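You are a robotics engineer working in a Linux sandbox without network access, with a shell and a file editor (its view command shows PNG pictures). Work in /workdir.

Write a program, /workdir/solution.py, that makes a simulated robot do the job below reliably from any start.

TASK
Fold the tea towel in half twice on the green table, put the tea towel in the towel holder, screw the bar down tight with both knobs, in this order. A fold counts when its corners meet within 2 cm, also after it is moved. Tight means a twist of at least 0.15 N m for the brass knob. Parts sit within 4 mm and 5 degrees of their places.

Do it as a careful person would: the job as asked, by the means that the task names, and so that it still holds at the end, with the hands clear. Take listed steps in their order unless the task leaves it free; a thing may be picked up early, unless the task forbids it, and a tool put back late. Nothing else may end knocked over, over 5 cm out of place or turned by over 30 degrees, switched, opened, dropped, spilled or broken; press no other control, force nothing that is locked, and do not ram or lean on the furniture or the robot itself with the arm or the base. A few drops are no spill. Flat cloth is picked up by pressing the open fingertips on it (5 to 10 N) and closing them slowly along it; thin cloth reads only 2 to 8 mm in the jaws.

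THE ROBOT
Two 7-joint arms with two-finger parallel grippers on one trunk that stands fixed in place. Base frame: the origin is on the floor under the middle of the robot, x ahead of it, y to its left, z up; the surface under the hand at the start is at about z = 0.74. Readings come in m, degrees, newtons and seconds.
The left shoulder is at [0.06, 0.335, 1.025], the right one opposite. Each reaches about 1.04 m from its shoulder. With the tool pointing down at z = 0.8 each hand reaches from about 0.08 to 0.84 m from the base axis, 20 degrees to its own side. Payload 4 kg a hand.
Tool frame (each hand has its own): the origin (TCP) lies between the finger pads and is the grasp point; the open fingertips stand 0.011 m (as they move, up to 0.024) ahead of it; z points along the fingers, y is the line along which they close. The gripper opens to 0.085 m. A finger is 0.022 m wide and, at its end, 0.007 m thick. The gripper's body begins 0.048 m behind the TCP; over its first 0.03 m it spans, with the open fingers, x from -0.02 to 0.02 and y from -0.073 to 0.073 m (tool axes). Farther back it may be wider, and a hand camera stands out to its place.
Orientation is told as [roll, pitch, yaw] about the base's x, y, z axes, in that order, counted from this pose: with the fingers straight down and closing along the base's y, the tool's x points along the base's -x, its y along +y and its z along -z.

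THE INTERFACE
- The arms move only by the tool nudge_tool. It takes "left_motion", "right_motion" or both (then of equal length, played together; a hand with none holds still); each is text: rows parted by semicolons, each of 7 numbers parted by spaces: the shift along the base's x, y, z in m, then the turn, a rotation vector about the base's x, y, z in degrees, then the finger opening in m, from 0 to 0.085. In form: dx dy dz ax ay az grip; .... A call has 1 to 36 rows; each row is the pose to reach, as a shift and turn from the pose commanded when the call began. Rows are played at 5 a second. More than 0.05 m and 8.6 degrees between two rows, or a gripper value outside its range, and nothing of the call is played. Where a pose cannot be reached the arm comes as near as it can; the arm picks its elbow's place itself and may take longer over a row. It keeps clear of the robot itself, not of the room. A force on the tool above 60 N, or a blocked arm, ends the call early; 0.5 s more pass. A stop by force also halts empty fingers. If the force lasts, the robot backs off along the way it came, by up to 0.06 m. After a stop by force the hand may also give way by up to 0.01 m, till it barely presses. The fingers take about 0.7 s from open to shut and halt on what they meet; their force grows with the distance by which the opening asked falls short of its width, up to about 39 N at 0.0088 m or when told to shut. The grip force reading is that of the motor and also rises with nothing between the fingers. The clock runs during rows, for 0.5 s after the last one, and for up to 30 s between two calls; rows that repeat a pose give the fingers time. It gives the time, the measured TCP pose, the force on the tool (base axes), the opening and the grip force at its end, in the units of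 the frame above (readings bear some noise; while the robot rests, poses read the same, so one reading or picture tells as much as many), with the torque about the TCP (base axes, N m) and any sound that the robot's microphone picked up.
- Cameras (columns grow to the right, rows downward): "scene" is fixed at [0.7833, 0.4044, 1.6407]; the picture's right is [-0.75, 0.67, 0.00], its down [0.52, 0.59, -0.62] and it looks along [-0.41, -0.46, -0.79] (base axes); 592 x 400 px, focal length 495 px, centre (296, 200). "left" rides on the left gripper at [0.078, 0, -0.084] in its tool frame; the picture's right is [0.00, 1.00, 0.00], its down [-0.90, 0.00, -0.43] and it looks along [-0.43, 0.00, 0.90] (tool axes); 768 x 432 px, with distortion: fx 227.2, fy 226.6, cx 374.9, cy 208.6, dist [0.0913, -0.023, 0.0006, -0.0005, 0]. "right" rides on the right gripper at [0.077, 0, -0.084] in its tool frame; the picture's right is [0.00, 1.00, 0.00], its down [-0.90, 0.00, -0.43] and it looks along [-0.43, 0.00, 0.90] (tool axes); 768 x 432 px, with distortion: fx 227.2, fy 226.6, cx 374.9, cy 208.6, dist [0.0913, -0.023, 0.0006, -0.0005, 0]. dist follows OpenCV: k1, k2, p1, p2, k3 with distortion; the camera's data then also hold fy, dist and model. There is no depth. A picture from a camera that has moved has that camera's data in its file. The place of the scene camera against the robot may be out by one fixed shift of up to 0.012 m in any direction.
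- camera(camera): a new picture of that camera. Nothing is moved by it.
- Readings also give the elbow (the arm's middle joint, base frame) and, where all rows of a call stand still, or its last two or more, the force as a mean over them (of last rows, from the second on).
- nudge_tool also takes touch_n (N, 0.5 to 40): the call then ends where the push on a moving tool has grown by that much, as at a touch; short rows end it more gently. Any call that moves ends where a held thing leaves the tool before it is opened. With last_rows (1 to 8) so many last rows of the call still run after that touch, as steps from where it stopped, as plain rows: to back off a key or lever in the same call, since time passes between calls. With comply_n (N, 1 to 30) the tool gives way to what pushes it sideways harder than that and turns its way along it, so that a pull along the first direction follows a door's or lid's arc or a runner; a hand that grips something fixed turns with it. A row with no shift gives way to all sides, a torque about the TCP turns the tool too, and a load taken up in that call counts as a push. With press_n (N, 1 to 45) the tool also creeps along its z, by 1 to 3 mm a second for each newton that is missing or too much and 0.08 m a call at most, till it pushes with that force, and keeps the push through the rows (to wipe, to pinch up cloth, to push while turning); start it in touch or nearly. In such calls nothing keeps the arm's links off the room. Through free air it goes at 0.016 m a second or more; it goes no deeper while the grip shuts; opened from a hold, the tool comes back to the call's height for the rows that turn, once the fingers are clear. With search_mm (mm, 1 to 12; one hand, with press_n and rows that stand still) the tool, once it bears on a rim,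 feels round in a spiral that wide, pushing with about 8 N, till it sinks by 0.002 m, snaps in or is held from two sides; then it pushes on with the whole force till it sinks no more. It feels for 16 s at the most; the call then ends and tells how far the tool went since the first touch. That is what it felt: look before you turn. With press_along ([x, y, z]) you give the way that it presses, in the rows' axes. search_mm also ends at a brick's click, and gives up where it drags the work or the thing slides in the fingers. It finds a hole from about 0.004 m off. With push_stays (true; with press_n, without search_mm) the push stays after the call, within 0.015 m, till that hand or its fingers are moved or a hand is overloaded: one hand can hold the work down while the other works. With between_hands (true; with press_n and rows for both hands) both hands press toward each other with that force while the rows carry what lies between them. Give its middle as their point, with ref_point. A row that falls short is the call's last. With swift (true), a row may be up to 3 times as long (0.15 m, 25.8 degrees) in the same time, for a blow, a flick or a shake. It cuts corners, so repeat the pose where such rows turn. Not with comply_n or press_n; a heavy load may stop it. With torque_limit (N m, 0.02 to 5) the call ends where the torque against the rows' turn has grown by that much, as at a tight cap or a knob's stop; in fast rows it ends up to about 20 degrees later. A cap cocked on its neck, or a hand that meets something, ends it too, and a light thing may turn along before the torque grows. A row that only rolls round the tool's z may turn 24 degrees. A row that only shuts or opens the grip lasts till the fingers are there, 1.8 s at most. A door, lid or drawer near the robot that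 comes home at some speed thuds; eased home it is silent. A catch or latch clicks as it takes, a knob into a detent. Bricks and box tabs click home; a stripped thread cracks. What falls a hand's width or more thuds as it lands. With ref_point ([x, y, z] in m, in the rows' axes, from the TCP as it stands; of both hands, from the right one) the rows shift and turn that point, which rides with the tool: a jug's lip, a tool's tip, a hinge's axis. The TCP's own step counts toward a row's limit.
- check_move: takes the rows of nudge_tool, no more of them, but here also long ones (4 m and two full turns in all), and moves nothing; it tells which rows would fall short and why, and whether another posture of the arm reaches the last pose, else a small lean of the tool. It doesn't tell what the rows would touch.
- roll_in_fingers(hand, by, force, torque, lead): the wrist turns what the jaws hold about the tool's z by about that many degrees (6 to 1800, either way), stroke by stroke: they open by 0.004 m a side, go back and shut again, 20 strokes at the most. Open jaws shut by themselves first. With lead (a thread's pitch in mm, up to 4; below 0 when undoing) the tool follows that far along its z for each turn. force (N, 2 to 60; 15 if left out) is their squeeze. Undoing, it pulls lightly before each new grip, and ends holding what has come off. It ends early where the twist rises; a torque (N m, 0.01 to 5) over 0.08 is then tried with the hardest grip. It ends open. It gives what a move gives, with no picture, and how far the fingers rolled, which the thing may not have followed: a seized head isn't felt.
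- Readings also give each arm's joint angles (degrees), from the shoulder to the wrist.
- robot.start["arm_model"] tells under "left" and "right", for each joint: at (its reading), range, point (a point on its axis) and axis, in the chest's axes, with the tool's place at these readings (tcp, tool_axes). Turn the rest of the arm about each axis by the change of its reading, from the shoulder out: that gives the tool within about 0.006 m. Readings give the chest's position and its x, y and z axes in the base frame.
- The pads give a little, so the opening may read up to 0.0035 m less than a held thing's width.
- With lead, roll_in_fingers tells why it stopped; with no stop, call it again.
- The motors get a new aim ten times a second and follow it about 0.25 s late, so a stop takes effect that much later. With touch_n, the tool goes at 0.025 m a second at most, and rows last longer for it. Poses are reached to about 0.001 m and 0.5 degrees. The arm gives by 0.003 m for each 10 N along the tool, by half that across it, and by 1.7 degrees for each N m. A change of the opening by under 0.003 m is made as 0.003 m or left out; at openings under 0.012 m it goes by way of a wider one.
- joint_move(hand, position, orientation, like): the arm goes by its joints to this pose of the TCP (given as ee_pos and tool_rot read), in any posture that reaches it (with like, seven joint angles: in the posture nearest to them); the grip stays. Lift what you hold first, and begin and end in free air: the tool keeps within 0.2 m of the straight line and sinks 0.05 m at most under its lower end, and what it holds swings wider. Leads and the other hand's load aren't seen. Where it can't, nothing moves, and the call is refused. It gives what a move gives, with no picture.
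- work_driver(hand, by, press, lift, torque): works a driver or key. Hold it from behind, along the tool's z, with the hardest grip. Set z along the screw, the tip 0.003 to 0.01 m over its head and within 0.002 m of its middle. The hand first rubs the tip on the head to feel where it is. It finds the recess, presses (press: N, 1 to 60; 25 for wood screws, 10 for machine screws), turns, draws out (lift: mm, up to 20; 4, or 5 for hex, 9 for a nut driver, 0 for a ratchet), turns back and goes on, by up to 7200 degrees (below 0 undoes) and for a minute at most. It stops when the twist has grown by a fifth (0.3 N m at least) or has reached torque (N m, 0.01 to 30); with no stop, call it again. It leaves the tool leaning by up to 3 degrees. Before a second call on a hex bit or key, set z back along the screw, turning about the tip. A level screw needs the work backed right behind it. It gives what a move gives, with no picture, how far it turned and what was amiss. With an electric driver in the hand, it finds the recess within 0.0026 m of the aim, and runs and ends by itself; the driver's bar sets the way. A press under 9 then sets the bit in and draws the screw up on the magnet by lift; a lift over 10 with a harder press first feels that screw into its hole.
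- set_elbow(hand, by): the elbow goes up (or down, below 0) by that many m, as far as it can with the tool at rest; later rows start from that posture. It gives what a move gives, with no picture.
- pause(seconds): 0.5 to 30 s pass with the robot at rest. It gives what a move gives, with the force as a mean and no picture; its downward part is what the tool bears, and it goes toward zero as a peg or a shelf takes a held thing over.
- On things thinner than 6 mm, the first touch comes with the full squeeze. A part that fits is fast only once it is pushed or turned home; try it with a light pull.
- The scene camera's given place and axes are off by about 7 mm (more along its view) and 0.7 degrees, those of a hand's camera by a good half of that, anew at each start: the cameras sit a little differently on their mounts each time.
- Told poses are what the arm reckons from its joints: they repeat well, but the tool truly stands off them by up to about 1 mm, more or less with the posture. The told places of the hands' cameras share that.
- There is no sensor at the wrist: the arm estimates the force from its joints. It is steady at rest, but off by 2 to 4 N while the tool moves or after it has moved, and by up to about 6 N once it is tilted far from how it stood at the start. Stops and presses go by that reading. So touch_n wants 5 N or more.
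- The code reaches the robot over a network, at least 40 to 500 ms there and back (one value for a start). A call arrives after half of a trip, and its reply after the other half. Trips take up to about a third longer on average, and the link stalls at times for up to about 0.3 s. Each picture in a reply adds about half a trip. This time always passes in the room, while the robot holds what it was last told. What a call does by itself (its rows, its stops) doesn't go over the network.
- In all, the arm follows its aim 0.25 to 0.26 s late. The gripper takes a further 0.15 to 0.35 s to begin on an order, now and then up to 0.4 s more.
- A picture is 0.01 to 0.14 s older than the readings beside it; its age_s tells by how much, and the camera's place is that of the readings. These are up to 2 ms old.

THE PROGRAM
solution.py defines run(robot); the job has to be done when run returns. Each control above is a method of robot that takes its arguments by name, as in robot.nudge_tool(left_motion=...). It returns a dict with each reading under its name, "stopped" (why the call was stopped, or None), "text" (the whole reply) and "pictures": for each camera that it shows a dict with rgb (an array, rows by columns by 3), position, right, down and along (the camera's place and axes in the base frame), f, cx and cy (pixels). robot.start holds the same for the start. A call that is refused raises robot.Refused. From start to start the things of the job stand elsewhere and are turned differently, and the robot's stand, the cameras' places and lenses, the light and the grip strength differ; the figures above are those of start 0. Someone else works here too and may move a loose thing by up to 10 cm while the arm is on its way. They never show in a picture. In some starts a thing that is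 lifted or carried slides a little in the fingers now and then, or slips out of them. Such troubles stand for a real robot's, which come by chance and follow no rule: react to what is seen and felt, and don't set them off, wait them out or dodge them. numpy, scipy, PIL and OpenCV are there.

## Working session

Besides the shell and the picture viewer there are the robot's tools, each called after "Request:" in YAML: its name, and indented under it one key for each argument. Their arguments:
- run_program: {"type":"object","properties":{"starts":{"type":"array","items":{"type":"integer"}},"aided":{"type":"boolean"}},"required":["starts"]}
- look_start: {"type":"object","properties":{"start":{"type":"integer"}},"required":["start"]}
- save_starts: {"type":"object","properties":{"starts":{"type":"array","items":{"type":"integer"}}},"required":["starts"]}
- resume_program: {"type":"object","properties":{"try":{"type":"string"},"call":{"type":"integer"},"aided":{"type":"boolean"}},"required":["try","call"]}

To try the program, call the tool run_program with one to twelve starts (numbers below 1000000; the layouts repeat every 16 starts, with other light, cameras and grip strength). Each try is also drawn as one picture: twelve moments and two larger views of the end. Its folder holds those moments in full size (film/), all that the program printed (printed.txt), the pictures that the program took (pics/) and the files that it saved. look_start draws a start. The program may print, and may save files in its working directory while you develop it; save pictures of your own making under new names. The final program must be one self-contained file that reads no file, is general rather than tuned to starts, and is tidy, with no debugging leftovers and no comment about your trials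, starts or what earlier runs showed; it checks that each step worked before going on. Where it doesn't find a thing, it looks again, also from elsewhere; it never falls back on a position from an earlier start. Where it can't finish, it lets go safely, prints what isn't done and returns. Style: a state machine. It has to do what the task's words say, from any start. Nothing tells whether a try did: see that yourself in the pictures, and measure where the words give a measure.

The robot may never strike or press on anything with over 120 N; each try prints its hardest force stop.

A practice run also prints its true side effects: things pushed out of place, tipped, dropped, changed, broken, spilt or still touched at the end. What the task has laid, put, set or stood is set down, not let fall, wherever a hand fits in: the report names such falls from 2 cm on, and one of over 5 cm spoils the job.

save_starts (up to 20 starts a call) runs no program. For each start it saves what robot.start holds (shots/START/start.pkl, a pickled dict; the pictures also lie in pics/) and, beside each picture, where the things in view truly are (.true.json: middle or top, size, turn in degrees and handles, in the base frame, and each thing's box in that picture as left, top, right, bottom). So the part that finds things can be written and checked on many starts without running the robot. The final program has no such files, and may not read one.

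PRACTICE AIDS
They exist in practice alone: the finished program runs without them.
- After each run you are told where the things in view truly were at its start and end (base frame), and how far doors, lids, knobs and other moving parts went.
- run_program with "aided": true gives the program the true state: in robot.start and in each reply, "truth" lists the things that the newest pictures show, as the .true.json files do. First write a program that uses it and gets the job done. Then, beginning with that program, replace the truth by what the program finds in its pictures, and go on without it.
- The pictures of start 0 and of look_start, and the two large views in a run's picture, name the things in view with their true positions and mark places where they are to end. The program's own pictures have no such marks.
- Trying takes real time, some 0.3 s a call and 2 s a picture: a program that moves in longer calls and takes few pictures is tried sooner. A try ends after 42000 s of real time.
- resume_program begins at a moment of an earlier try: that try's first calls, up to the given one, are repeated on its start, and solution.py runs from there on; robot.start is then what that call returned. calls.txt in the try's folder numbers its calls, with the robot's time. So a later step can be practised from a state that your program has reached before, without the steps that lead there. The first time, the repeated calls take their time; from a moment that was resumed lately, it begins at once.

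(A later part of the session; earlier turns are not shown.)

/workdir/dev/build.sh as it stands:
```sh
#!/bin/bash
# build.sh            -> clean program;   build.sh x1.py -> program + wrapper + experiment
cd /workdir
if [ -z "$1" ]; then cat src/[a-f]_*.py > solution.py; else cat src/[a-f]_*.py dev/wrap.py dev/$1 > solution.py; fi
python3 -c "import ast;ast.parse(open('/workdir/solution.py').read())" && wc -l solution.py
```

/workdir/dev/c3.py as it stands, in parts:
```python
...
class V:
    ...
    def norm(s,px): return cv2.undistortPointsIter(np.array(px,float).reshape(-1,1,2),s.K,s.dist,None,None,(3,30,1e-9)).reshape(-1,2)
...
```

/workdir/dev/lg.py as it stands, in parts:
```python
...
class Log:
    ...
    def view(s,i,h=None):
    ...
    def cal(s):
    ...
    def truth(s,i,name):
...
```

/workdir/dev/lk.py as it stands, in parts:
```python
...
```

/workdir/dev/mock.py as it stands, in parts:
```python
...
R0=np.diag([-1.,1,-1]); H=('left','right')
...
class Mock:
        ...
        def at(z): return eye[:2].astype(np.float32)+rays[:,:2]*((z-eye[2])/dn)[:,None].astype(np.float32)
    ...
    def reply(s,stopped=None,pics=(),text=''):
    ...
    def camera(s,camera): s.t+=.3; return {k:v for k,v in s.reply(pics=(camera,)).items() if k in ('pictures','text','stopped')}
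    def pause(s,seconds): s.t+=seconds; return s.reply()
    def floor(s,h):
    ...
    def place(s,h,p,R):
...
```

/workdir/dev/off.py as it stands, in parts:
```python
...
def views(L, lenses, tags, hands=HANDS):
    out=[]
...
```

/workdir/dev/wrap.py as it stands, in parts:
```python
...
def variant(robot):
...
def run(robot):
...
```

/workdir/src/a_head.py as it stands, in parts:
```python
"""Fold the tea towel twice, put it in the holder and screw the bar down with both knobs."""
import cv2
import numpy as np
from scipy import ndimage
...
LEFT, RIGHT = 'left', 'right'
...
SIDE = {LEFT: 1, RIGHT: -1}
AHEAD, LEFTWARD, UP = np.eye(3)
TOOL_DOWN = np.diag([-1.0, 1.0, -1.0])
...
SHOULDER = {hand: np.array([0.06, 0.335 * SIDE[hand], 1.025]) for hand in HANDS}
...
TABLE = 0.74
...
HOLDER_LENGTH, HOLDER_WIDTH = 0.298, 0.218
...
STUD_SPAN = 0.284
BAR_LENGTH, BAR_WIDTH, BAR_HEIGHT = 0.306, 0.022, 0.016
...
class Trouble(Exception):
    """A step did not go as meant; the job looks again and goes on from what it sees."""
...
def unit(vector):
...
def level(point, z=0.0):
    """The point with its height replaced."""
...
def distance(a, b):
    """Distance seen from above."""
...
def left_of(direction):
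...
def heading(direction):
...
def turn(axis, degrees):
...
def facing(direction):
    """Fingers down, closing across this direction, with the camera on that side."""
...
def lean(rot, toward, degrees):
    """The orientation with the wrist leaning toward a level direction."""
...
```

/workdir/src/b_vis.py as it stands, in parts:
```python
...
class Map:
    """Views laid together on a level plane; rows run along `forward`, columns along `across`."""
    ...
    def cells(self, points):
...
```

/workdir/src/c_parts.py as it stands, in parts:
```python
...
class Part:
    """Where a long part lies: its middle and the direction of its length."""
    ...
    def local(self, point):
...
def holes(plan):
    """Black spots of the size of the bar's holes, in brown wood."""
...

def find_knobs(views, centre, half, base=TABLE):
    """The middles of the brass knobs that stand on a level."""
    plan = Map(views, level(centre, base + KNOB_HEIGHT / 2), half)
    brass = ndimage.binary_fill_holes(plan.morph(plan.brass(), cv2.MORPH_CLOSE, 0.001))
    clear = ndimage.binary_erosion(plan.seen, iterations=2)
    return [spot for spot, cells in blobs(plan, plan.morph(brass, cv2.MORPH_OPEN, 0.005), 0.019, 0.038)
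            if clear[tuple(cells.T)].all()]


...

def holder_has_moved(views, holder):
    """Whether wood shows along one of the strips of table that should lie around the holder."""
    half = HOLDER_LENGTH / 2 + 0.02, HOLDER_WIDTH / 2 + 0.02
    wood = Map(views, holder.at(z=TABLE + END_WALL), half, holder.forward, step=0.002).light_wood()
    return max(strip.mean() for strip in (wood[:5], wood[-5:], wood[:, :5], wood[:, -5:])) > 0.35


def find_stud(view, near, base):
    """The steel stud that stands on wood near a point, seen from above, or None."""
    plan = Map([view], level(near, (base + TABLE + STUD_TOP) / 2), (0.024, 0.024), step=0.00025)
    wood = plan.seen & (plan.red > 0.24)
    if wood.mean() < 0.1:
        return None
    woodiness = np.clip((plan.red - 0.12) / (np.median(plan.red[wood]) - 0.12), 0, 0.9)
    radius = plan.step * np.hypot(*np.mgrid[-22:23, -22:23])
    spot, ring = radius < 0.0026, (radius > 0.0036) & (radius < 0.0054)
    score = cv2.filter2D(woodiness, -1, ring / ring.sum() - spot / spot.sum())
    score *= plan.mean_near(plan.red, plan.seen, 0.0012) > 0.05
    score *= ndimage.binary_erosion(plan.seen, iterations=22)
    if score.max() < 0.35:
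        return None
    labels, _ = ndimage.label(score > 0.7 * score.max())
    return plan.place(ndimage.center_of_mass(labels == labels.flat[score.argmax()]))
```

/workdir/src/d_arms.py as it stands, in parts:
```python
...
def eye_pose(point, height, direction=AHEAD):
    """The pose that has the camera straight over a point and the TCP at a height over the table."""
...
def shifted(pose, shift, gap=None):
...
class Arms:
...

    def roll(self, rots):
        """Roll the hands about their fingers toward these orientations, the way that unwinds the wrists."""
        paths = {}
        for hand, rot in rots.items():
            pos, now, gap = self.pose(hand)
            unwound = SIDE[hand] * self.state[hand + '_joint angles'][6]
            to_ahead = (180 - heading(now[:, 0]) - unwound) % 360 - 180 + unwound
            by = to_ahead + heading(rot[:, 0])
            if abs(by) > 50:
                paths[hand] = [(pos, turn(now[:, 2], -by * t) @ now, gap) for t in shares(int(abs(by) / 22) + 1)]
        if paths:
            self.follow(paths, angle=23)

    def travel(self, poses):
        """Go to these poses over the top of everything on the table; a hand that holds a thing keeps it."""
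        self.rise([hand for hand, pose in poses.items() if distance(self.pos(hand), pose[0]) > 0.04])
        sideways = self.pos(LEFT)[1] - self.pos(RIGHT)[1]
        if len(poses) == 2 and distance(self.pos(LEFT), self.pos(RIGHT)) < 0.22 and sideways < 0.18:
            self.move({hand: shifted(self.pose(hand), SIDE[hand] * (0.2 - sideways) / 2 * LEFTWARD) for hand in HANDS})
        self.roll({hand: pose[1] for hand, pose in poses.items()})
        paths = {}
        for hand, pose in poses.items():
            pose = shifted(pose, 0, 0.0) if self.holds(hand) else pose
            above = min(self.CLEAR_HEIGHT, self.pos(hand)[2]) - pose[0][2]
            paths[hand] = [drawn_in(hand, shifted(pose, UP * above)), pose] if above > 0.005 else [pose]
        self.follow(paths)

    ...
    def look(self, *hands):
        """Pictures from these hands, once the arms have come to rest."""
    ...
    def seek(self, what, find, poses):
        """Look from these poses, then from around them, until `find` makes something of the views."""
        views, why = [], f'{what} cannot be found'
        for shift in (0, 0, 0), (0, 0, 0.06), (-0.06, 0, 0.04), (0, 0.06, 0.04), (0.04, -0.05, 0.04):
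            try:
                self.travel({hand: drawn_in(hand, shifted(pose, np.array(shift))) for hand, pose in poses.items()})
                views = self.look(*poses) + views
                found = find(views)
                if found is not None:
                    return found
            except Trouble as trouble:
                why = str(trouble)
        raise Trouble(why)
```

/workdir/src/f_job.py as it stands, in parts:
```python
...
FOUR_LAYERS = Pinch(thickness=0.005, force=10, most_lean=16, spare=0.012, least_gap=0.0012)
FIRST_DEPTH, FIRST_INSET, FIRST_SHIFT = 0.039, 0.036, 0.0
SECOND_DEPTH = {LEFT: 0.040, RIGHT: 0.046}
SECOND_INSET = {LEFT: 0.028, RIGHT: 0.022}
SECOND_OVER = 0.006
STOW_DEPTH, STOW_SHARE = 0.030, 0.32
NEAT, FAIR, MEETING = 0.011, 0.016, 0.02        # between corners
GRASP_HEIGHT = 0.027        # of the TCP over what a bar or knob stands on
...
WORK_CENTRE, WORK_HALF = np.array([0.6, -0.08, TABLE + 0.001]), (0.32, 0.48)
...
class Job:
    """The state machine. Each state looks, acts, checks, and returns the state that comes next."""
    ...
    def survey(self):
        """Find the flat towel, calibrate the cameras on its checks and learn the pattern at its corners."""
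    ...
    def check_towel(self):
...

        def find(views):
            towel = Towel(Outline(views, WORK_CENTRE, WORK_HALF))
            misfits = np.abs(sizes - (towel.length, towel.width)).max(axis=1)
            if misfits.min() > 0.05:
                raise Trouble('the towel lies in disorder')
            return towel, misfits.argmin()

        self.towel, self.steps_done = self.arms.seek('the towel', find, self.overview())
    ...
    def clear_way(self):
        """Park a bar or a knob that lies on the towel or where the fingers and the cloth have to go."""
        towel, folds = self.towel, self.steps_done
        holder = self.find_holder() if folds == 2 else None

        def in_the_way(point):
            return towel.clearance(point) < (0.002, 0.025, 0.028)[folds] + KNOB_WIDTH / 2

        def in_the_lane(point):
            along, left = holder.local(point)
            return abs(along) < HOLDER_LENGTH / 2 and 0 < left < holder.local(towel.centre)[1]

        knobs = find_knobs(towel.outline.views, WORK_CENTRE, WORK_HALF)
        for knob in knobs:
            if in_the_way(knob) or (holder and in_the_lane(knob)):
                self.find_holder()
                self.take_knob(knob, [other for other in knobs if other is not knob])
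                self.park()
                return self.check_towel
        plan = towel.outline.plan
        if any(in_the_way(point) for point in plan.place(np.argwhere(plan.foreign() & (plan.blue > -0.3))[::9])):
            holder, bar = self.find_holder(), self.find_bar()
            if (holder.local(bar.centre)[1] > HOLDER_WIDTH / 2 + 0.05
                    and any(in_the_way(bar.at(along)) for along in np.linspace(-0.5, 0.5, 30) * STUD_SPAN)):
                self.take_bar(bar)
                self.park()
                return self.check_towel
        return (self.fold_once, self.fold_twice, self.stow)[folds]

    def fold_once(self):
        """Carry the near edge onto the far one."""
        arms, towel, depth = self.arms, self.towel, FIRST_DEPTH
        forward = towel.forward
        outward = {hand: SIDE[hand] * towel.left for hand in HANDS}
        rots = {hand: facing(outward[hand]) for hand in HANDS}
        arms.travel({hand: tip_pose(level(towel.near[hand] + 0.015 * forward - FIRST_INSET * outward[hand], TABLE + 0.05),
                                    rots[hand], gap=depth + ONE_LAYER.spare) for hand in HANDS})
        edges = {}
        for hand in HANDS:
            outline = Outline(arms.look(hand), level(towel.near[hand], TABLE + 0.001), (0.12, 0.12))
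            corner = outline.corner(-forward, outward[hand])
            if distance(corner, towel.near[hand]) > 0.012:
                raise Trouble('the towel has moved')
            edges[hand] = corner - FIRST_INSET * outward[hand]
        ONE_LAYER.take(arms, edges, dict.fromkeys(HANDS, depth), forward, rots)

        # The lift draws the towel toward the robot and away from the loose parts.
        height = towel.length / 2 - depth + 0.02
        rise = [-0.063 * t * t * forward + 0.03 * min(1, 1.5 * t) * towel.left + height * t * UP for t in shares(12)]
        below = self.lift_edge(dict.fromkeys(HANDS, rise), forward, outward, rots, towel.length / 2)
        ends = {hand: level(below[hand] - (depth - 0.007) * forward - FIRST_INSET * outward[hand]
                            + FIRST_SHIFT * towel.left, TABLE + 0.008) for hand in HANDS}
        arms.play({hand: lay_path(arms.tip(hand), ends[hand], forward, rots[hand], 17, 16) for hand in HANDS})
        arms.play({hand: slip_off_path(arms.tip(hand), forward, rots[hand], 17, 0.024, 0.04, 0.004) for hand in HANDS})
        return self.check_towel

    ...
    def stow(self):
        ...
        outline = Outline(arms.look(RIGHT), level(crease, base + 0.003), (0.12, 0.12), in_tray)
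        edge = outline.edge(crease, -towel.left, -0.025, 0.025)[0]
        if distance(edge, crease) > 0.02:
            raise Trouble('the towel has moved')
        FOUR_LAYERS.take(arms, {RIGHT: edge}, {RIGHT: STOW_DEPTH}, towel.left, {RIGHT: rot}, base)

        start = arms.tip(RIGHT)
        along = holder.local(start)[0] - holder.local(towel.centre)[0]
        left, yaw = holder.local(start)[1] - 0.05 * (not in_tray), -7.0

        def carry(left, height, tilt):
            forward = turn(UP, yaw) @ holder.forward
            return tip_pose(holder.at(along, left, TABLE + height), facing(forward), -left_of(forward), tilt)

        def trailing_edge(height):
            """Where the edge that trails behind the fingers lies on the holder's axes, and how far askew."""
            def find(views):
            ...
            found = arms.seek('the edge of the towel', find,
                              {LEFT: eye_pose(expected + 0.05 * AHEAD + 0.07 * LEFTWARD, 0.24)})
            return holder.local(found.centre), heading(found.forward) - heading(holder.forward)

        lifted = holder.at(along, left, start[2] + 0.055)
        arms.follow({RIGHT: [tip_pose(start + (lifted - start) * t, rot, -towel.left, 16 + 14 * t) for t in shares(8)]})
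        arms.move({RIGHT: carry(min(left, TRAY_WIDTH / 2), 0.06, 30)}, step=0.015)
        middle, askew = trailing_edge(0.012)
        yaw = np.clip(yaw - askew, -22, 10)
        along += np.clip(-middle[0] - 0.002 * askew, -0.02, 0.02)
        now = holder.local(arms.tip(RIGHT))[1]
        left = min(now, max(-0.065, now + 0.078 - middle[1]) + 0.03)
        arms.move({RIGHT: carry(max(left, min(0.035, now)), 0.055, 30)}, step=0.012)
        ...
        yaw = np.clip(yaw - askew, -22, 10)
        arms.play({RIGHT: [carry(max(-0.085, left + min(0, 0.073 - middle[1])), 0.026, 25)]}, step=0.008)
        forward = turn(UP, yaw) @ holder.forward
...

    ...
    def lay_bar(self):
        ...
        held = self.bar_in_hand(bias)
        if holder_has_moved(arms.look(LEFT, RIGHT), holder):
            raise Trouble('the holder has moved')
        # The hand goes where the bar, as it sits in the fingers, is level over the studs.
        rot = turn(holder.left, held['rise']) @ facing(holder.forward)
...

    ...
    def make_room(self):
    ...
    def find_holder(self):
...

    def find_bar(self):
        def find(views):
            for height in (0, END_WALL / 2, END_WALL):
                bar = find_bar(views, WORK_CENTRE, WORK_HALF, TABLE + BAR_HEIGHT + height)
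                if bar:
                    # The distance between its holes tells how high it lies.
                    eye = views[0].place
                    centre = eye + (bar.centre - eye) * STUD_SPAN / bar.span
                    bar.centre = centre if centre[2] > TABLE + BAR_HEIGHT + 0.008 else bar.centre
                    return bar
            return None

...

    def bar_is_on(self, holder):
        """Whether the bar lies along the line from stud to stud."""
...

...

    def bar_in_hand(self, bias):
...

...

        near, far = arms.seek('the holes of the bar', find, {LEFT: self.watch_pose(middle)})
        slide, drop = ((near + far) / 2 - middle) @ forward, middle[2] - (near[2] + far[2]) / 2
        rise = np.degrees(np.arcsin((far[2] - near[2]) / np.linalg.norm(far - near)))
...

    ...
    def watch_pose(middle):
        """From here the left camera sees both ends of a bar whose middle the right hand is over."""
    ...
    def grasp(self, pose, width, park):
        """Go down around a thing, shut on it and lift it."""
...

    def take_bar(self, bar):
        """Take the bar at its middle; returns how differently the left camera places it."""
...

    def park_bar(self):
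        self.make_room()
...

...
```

View /tmp/m.png

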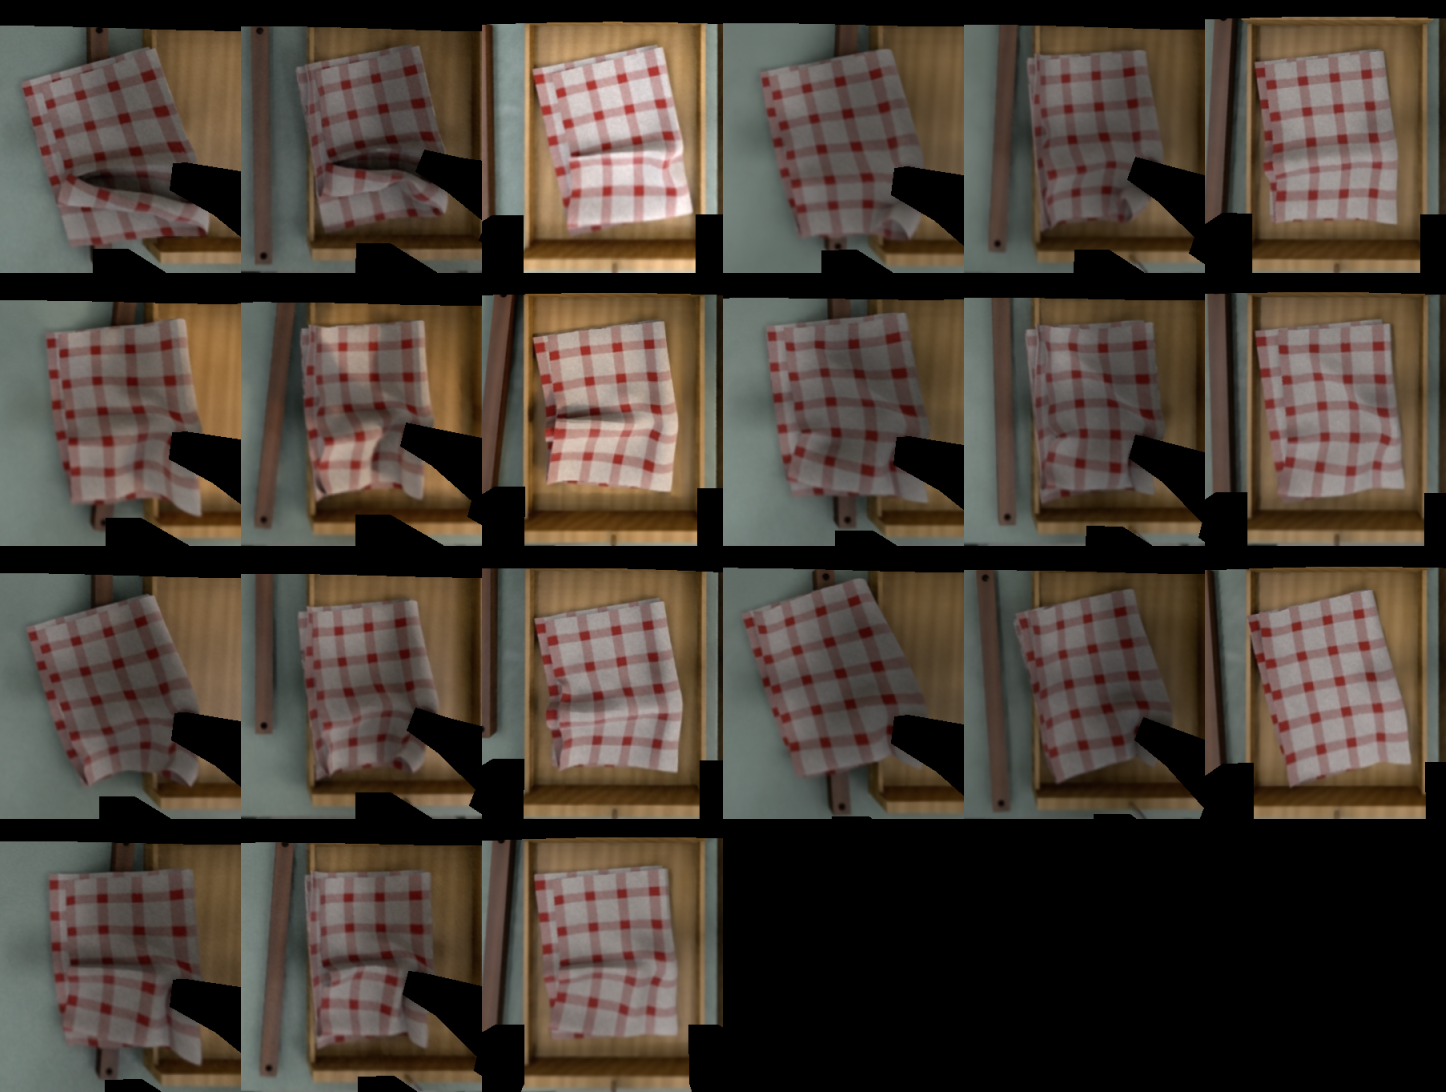

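```bash
cd /workdir; python3 - <<'E'
def sub(p,a,b,cnt=1):
    s=open(p).read(); assert s.count(a)>=1,(p,a); open(p,'w').write(s.replace(a,b))
def between(p,a,b,new):
    s=open(p).read(); i=s.index(a); j=s.index(b,i); open(p,'w').write(s[:i]+new+s[j:])
D='src/d_arms.py'; C='src/c_parts.py'; F='src/f_job.py'
between(D,'    def roll(self','    def travel(','''    def roll(self, hand, direction):
        """Roll a hand about its fingers to face a direction, by way of the joints so that the elbow stays up."""
        pos, now = self.pos(hand), self.rot(hand)
        by = (heading(direction) - heading(now[:, 0]) + 180) % 360 - 180
        if abs(by) > 30:
            bearing = heading(pos - SHOULDER[hand])
            posture = [-SIDE[hand] * bearing, 35, 0, 80, 0, 65, -SIDE[hand] * (heading(direction) - bearing)]
            angles = Rotation.from_matrix(turn(now[:, 2], -by) @ now @ TOOL_DOWN).as_euler('xyz', degrees=True)
            self.state = self.robot.joint_move(hand=hand, position=pos.tolist(), orientation=angles.tolist(), like=posture)

''')
sub(D,'''        self.roll({hand: pose[1] for hand, pose in poses.items()})
        paths = {}
        for hand, pose in poses.items():
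''','''        paths = {}
        for hand, pose in poses.items():
            self.roll(hand, pose[1][:, 0])
''')
sub(D,"(0, 0, 0), (0, 0, 0.06), (-0.06, 0, 0.04), (0, 0.06, 0.04), (0.04, -0.05, 0.04)","(0, 0, 0), (-0.08, 0, 0.02), (0, 0.06, 0.04), (0.05, -0.05, 0.03), (0, 0, 0.07)")
between(C,'def find_bar(','def find_knobs(','''def crossing(eye, spot, other_eye, other_spot):
    """The point that two cameras see in these directions, or None if the rays miss each other."""
    ray, other_ray = unit(spot - eye), unit(other_spot - other_eye)
    (far, other_far), *_ = np.linalg.lstsq(np.column_stack([ray, -other_ray]), other_eye - eye, rcond=None)
    point, other_point = eye + far * ray, other_eye + other_far * other_ray
    return (point + other_point) / 2 if np.linalg.norm(point - other_point) < 0.003 else None


def find_bar(views, centre, half):
    """The bar, by two holes that show in two views and the dark wood between them, or None."""
    sights = [[(view.place, spot) for spot in holes(Map([view], level(centre, TABLE + 0.03), half))] for view in views]
    points = [crossing(*sight, *other) for sight in sights[0] for others in sights[1:] for other in others]
    points = sorted((p for p in points if p is not None and 0.006 < p[2] - TABLE < 0.09), key=lambda p: p[0])
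    best = 0.7, None
    for near, far in combinations(points, 2):
        misfit = abs(np.linalg.norm(far - near) - STUD_SPAN)
        if misfit < 0.008:
            plan = Map(views[:2], (near + far) / 2, (STUD_SPAN / 2 - 0.015, 0.003), unit(far - near), left_of(unit(far - near)))
            wooden = plan.seen & (plan.red > 0.2) & (plan.blue > -0.62) & (plan.blue < 0.03)
            share = wooden.sum() / max(plan.seen.sum(), plan.seen.size / 3) - 10 * misfit
            if share > best[0]:
                best = share, (near, far)
    return best[1]


def holes_near(view, expected):
    """The directions in which the holes nearest to these points show, or None."""
    spots = holes(Map([view], np.mean(expected, axis=0), (0.22, 0.22)))
    rays = []
    for point in expected:
        seen = [view.place + (spot - view.place) * (point - view.place)[2] / (spot - view.place)[2] for spot in spots]
        nearest = min(seen, key=lambda spot: distance(spot, point), default=None)
        if nearest is None or distance(nearest, point) > 0.045:
            return None
        rays.append(nearest)
    return np.array(rays)


''')
between(C,'def holder_has_moved(','def find_stud(','')
sub('src/a_head.py','import cv2\n','from itertools import combinations\n\nimport cv2\n')
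sub(F,'''        if holder_has_moved(arms.look(LEFT, RIGHT), holder):
            raise Trouble('the holder has moved')
''','')
between(F,'    def find_bar(self):','    def bar_is_on(','''    def find_bar(self):
        """The two holes in the top of the bar."""
        self.make_room()
        ends = np.array(self.arms.seek('the bar', lambda views: find_bar(views, WORK_CENTRE, WORK_HALF),
                                       {RIGHT: eye_pose(np.array([0.57, -0.22, 0]), 0.19, -LEFTWARD)}))
        if ends[:, 2].max() < TABLE + BAR_HEIGHT + 0.007:
            ends[:, 2] = TABLE + BAR_HEIGHT
        return ends

''')
between(F,'''        def find(views):
            eye, spots, ends = views[0].place, holes(''','''        slide, drop = ''','''        def find(views):
            eye, spots = views[0].place, holes_near(views[0], middle + np.outer((-0.5, 0.5), STUD_SPAN * forward))
            return None if spots is None else [eye + ray * ((middle - eye) @ left_of(forward)) / (ray @ left_of(forward))
                                               for ray in spots - bias - eye]

        near, far = arms.seek('the holes of the bar', find, {LEFT: self.watch_pose(middle)})
''')
between(F,'    def take_bar(self','    def park_bar(','''    def take_bar(self, ends):
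        """Take the bar at its middle; returns how differently the left camera places it."""
        arms, bar = self.arms, Part(*ends)
        rot = lean(facing(bar.forward), bar.forward, np.degrees(np.arcsin((ends[0, 2] - ends[1, 2]) / STUD_SPAN)))
        pose = bar.centre - (GRASP_HEIGHT - BAR_HEIGHT) * rot[:, 2], rot, 0.038
        arms.travel({RIGHT: shifted(pose, 0.03 * UP)})
        arms.travel({LEFT: self.watch_pose(bar.centre)})
        again = holes_near(arms.look(LEFT)[0], ends)
        if again is None or max(map(distance, again, ends)) > 0.008:
            raise Trouble('the bar has moved')
        self.grasp(pose, BAR_WIDTH, self.park_bar)
        return again.mean(axis=0) - bar.centre

''')
sub(F,'''            holder, bar = self.find_holder(), self.find_bar()
            if (holder.local(bar.centre)[1] > HOLDER_WIDTH / 2 + 0.05
                    and any(in_the_way(bar.at(along)) for along in np.linspace(-0.5, 0.5, 30) * STUD_SPAN)):
                self.take_bar(bar)
''','''            ends = self.find_bar()
            if (any(map(in_the_way, np.linspace(*ends, 30)))
                    and self.find_holder().local(ends.mean(axis=0))[1] > HOLDER_WIDTH / 2 + 0.05):
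                self.take_bar(ends)
''')
sub(F,'''        holder, bar = self.find_holder(), self.find_bar()
        bias = self.take_bar(bar)
''','''        holder = self.find_holder()
        bias = self.take_bar(self.find_bar())
''')
# cloth parameters
sub(F,"FIRST_DEPTH, FIRST_INSET, FIRST_SHIFT = 0.039, 0.036, 0.0","FIRST_DEPTH, FIRST_INSET, FIRST_SHIFT, FIRST_OVER = 0.039, 0.036, 0.004, 0.004")
sub(F,"(depth - 0.007) * forward","(depth - FIRST_OVER) * forward")
sub(F,"SECOND_OVER = 0.006","SECOND_OVER = 0.010")
sub(F,"STOW_DEPTH, STOW_SHARE = 0.030, 0.32","STOW_DEPTH, STOW_SHARE, STOW_YAW = 0.030, 0.44, -3.0")
sub(F,"0.05 * (not in_tray), -7.0","0.05 * (not in_tray), STOW_YAW")
sub(F,"left + min(0, 0.073 - middle[1])","left + min(0, 0.078 - middle[1] - 0.0019 * abs(askew))")
sub(F,"np.clip(yaw - askew, -22, 10)","np.clip(yaw - askew, -15, 15)")
sub(F,"NEAT, FAIR, MEETING = 0.011, 0.016, 0.02","NEAT, FAIR, MEETING = 0.013, 0.016, 0.02")
M='dev/mock.py'
sub(M,"    def pause(s","""    def joint_move(s,hand,position,orientation,like):
        s.t+=2; s.q[hand]=0; s.place(hand,np.array(position),Rot.from_euler('xyz',orientation,degrees=True).as_matrix()@R0); s.q[hand]=like[6]; assert abs(like[6])<175,like
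        return s.reply()
    def pause(s""")
E
python3 - <<'E'
exec(open('/workdir/dev/lg.py').read())
g=Log('017_start2').cal()
for a,b in ((63,54),(54,63),(88,97),(97,88),(29,20)):
    if a in g.cams and b in g.cams: print(a,b,find_bar([g.view(a),g.view(b)],WORK_CENTRE,WORK_HALF), g.truth(a,'holder bar')[0]['centre'])
print(g.cams)
E
timeout 400 python3 dev/mock.py | tail -30
```

```text
63 54 (array([ 0.3701, -0.1583,  0.7935]), array([ 0.655 , -0.1607,  0.7931])) [0.513, -0.159, 0.786]
54 63 (array([ 0.3701, -0.1583,  0.7935]), array([ 0.655 , -0.1607,  0.7931])) [0.513, -0.159, 0.786]
88 97 None [0.512, -0.106, 0.748]
97 88 None [0.512, -0.106, 0.748]
[4, 6, 10, 11, 14, 16, 21, 24, 27, 30, 36, 43, 45, 46, 54, 57, 60, 63, 69, 72, 75, 78, 81, 88, 91, 94, 97, 103, 110, 112, 113]
>> survey t=0 cpu=5
>> clear_way t=17 cpu=18
>> fold_once t=17 cpu=19
>> check_towel t=43 cpu=26
After step 1 the left corners are 1 mm apart.
After step 1 the right corners are 1 mm apart.
>> clear_way t=54 cpu=34
>> fold_twice t=54 cpu=35
>> check_towel t=82 cpu=43
After step 2 the left corners are 1 mm apart.
>> clear_way t=94 cpu=49
>> stow t=104 cpu=55
>> check_stowed t=137 cpu=60
After step 3 the left corners are 1 mm apart.
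>> lay_bar t=155 cpu=70
>> set_knob t=191 cpu=83
>> tighten_knob t=236 cpu=96
>> set_knob t=453 cpu=96
>> tighten_knob t=494 cpu=110
The job is done.
END t 719.1999999999985 calls 253 [ 0.51491 -0.26479  0.778  ] [array([ 0.37306, -0.26458,  0.794  ]), array([ 0.65701   , -0.26485   ,  0.79400063])] [ 0.51467 -0.25434] 2
```

```bash
cd /workdir; python3 - <<'E'
exec(open('/workdir/dev/lg.py').read())
res=[]
for s in (2,5,8,11,0,6):
    g=Log('017_start%d'%s).cal()
    for i in g.cams[:26]:
        if g.L[i][1]['camera']!='right': continue
        b=g.truth(i,'holder bar')[0]
        if b['centre'][2]>0.8 or b['tilt']==88: continue
        v=g.view(i); pl=Map([v],level(WORK_CENTRE,b['centre'][2]+.008),WORK_HALF); sp=holes(pl)
        for e in (-1,1):
            h=np.array(b['centre'])+e*.142*turn(UP,b['yaw'])@AHEAD+.008*UP
            c=pl.cells(h).round().astype(int)
            if not pl.seen[c[0]-6:c[0]+7,c[1]-6:c[1]+7].all(): continue
            ang=np.degrees(np.arctan(distance(h,v.place)/(v.place[2]-h[2])))
            d=min([distance(p,h) for p in sp]+[1]); res.append((ang,d,len(sp)))
res=np.array(res)
for a in range(0,65,5):
    m=(res[:,0]>=a)&(res[:,0]<a+5)
    if m.any(): print(a,m.sum(),(res[m,1]<.005).sum(),(1000*np.median(res[m,1])).round(1),res[m,2].mean().round(1))
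E
```

```text
cal? right True
0 2 2 1.5 3.5
5 7 7 1.3 2.6
10 5 5 0.8 3.4
15 6 6 1.2 2.5
20 4 4 1.0 1.8
25 15 15 1.3 2.1
30 16 14 1.5 2.2
35 26 23 1.6 3.4
40 18 17 1.3 3.0
45 3 3 1.5 4.0
50 1 1 1.2 2.0
55 14 10 3.6 3.0
60 13 11 1.1 3.8
```

```bash
cd /workdir; cat > dev/x1.py <<'E'
def main(P):
    job = Job(P)
    if variant(P) % 3 == 2:      # rigid parts only
        def skip(self):
            self.steps_done = 3; return self.lay_bar
        Job.clear_way = skip
    Job.MOST_TROUBLES = 3
    job.run()
def setup(v, P):
    global STOW_SHARE, STOW_YAW
    print('variant', v)
    if v % 3 == 1: STOW_SHARE, STOW_YAW = 0.52, 0.0
    return 'lay_bar' if v % 3 != 2 else None
E
cat > dev/x0.py <<'E'
def main(P):
    job = Job(P); job.survey(); job.find_holder(); job.take_bar(job.find_bar()); job.park()
def setup(v, P): return None
E
cat > dev/pr.sh <<'E'
#!/bin/bash
# pr.sh run starts...
r=$1; shift
for s in "$@"; do echo "== $s"; grep -v 'PARTS\|SAW lift_edge\|SAW find_end\|SAW find_holder\|^>> clear_way\|^>> check\|^>> survey\|^>> fold\|^>> stow\|^variant\|TRUE END\|TRUE check_towel\|^\.\.\.\|After step 1 the [a-z]* corners are . mm' /workdir/runs/${r}_start$s/printed.txt | sed 's/np.float64//g; s/, /,/g' | cut -c1-160 ; done
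E
chmod +x dev/pr.sh; dev/build.sh x0.py
```

```text
1467 solution.py
```

Request:
run_program:
  starts: [3]
  aided: true

```text
start 3: the program ran to its end; ended at 104 s after 53 calls; force stops 0; side effects: none; picture: runs/018_start3/film.png
truly, at the start (base frame, m): tea towel middle [0.585, 0.08, 0.741], its own corners [[0.802, -0.074, 0.741], [0.804, 0.237, 0.741], [0.366, 0.238, 0.741], [0.367, -0.077, 0.742]], 99% lying open; green table top [0.675, 0.29, 0.74], turned 90.0 degrees; towel holder top [0.515, -0.265, 0.748], turned -180.0 degrees; holder bar middle [0.512, -0.113, 0.748], turned 174.0 degrees; brass knob middle [0.746, -0.096, 0.749], turned 69.0 degrees; brass knob middle [0.712, -0.143, 0.749], turned 83.0 degrees; towel holder middle [0.515, -0.265, 0.772], turned -180.0 degrees; yellow t-shirt middle [0.601, 0.53, 0.742], its own corners (two of the hem, then the upper outer ends) [[0.369, 0.364, 0.742], [0.369, 0.697, 0.742], [0.716, 0.783, 0.743], [0.716, 0.278, 0.743]], the middle of its top edge [0.804, 0.53, 0.742], 100% lying open
truly, at the end (base frame, m): tea towel middle [0.585, 0.08, 0.741], its own corners [[0.802, -0.074, 0.741], [0.804, 0.237, 0.741], [0.366, 0.238, 0.741], [0.367, -0.077, 0.742]], 99% lying open; towel holder top [0.515, -0.265, 0.748], turned -180.0 degrees; holder bar middle [0.514, -0.12, 0.748], turned 180.0 degrees; brass knob middle [0.746, -0.096, 0.749], turned 69.0 degrees; brass knob middle [0.712, -0.143, 0.749], turned 83.0 degrees; towel holder middle [0.515, -0.265, 0.772], turned -180.0 degrees; yellow t-shirt middle [0.601, 0.53, 0.742], its own corners (two of the hem, then the upper outer ends) [[0.369, 0.364, 0.742], [0.369, 0.697, 0.742], [0.716, 0.783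, 0.743], [0.716, 0.278, 0.743]], the middle of its top edge [0.804, 0.53, 0.742], 100% lying open
```

```bash
cd /workdir; cut -c1-200 runs/018_start3/printed.txt; python3 - <<'E'
exec(open('/workdir/dev/lg.py').read())
g=Log('018_start3'); t=0
for i,(n,kw,o,w) in enumerate(g.L):
    if n=='joint_move' and isinstance(o,dict):
        h=kw['hand']; print(i,h,'%.1fs'%(o['time_s']-g.state[i-1]['time_s']),np.round(kw['like']).astype(int).tolist(),np.round(g.state[i-1][h+'_joint angles']).astype(int).tolist(),np.round(o[h+'_joint angles']).astype(int).tolist(),(1000*(np.array(o[h+'_ee_pos'])-kw['position'])).round(1),o[h+'_tool_rot'],o[h+'_finger_gap'])
E
```

```text
>> survey call 0 t=0 real=0
   PARTS [('towel ho', [0.515, -0.265, 0.772], -180.0, 0), ('holder b', [0.512, -0.113, 0.748], 174.0, 0), ('brass kn', [0.746, -0.096, 0.749], 69.0, 0), ('brass kn', [0.712, -0.143, 0.749], 83.0, 0)]
   SAW find_end [ 0.3734 -0.2643  0.7915]
   SAW find_end [ 0.6579 -0.2646  0.7915]
   SAW find_holder (array([ 0.5157, -0.2644,  0.7915]), -0.05, 0.2845)
   SAW find_bar [[ 0.3721 -0.0987  0.756 ]
 [ 0.6532 -0.1293  0.756 ]]
   SAW take_bar [-0.0011  0.0019  0.    ]
   TRUE END c1 [0.804, 0.237, 0.741] rel [[-438, 1, 0], [-437, -314, 1], [-2, -311, 0]] max 538 top 0.753
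END t=104 real=314
..........                                                                                                                                                                                              
1 left 8.8s [19, 35, 0, 80, 0, 65, -19] [-16, 38, -62, 80, 33, 82, 134] [14, 25, -6, 82, 3, 74, -21] [-0.3 -0.2  0. ] [0.0, 0.0, 180.0] 0.0851
2 right 8.3s [8, 35, 0, 80, 0, 65, -8] [-39, 37, -82, 89, 36, 86, 137] [-7, 16, -20, 90, 6, 75, -13] [-0.4  0.2  0.1] [0.1, 0.1, -180.0] 0.0851
8 left 5.5s [18, 35, 0, 80, 0, 65, -108] [14, 34, -6, 82, 4, 65, -21] [19, 34, 2, 82, -1, 64, -107] [-0.2 -0.2 -0.1] [0.2, -0.1, -90.0] 0.0851
9 right 4.9s [26, 35, 0, 80, 0, 65, -116] [16, 39, -18, 74, 12, 68, -35] [27, 38, 2, 75, -1, 68, -115] [-0.5  0.4 -0.3] [0.1, -0.2, 90.0] 0.0851
19 left 7.1s [22, 35, 0, 80, 0, 65, -22] [21, 24, 0, 118, 0, 38, -111] [5, 26, -21, 117, 15, 39, -37] [-0.1  0.  -0.3] [0.1, 0.2, -179.8] 0.0851
39 right 5.7s [24, 35, 0, 80, 0, 65, -30] [25, 27, 2, 90, -1, 63, -113] [19, 27, -8, 90, 4, 64, -34] [-0.3  0.1 -0.2] [0.4, 0.0, 173.8] 0.0851
41 left 5.5s [13, 35, 0, 80, 0, 65, 77] [-4, 25, -23, 98, 11, 60, -22] [0, 24, -17, 98, 8, 59, 70] [-0.1 -0.2  0.3] [-0.1, -0.3, 90.2] 0.0851
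48 left 5.0s [31, 35, 0, 80, 0, 65, -31] [-8, 42, -33, 99, -13, 36, 84] [-1, 39, -23, 100, -24, 38, 2] [-0.1 -0.3  0.5] [29.8, -0.1, -179.8] 0.0851
```

```bash
cd /workdir; dev/build.sh x1.py
```

```text
1477 solution.py
```

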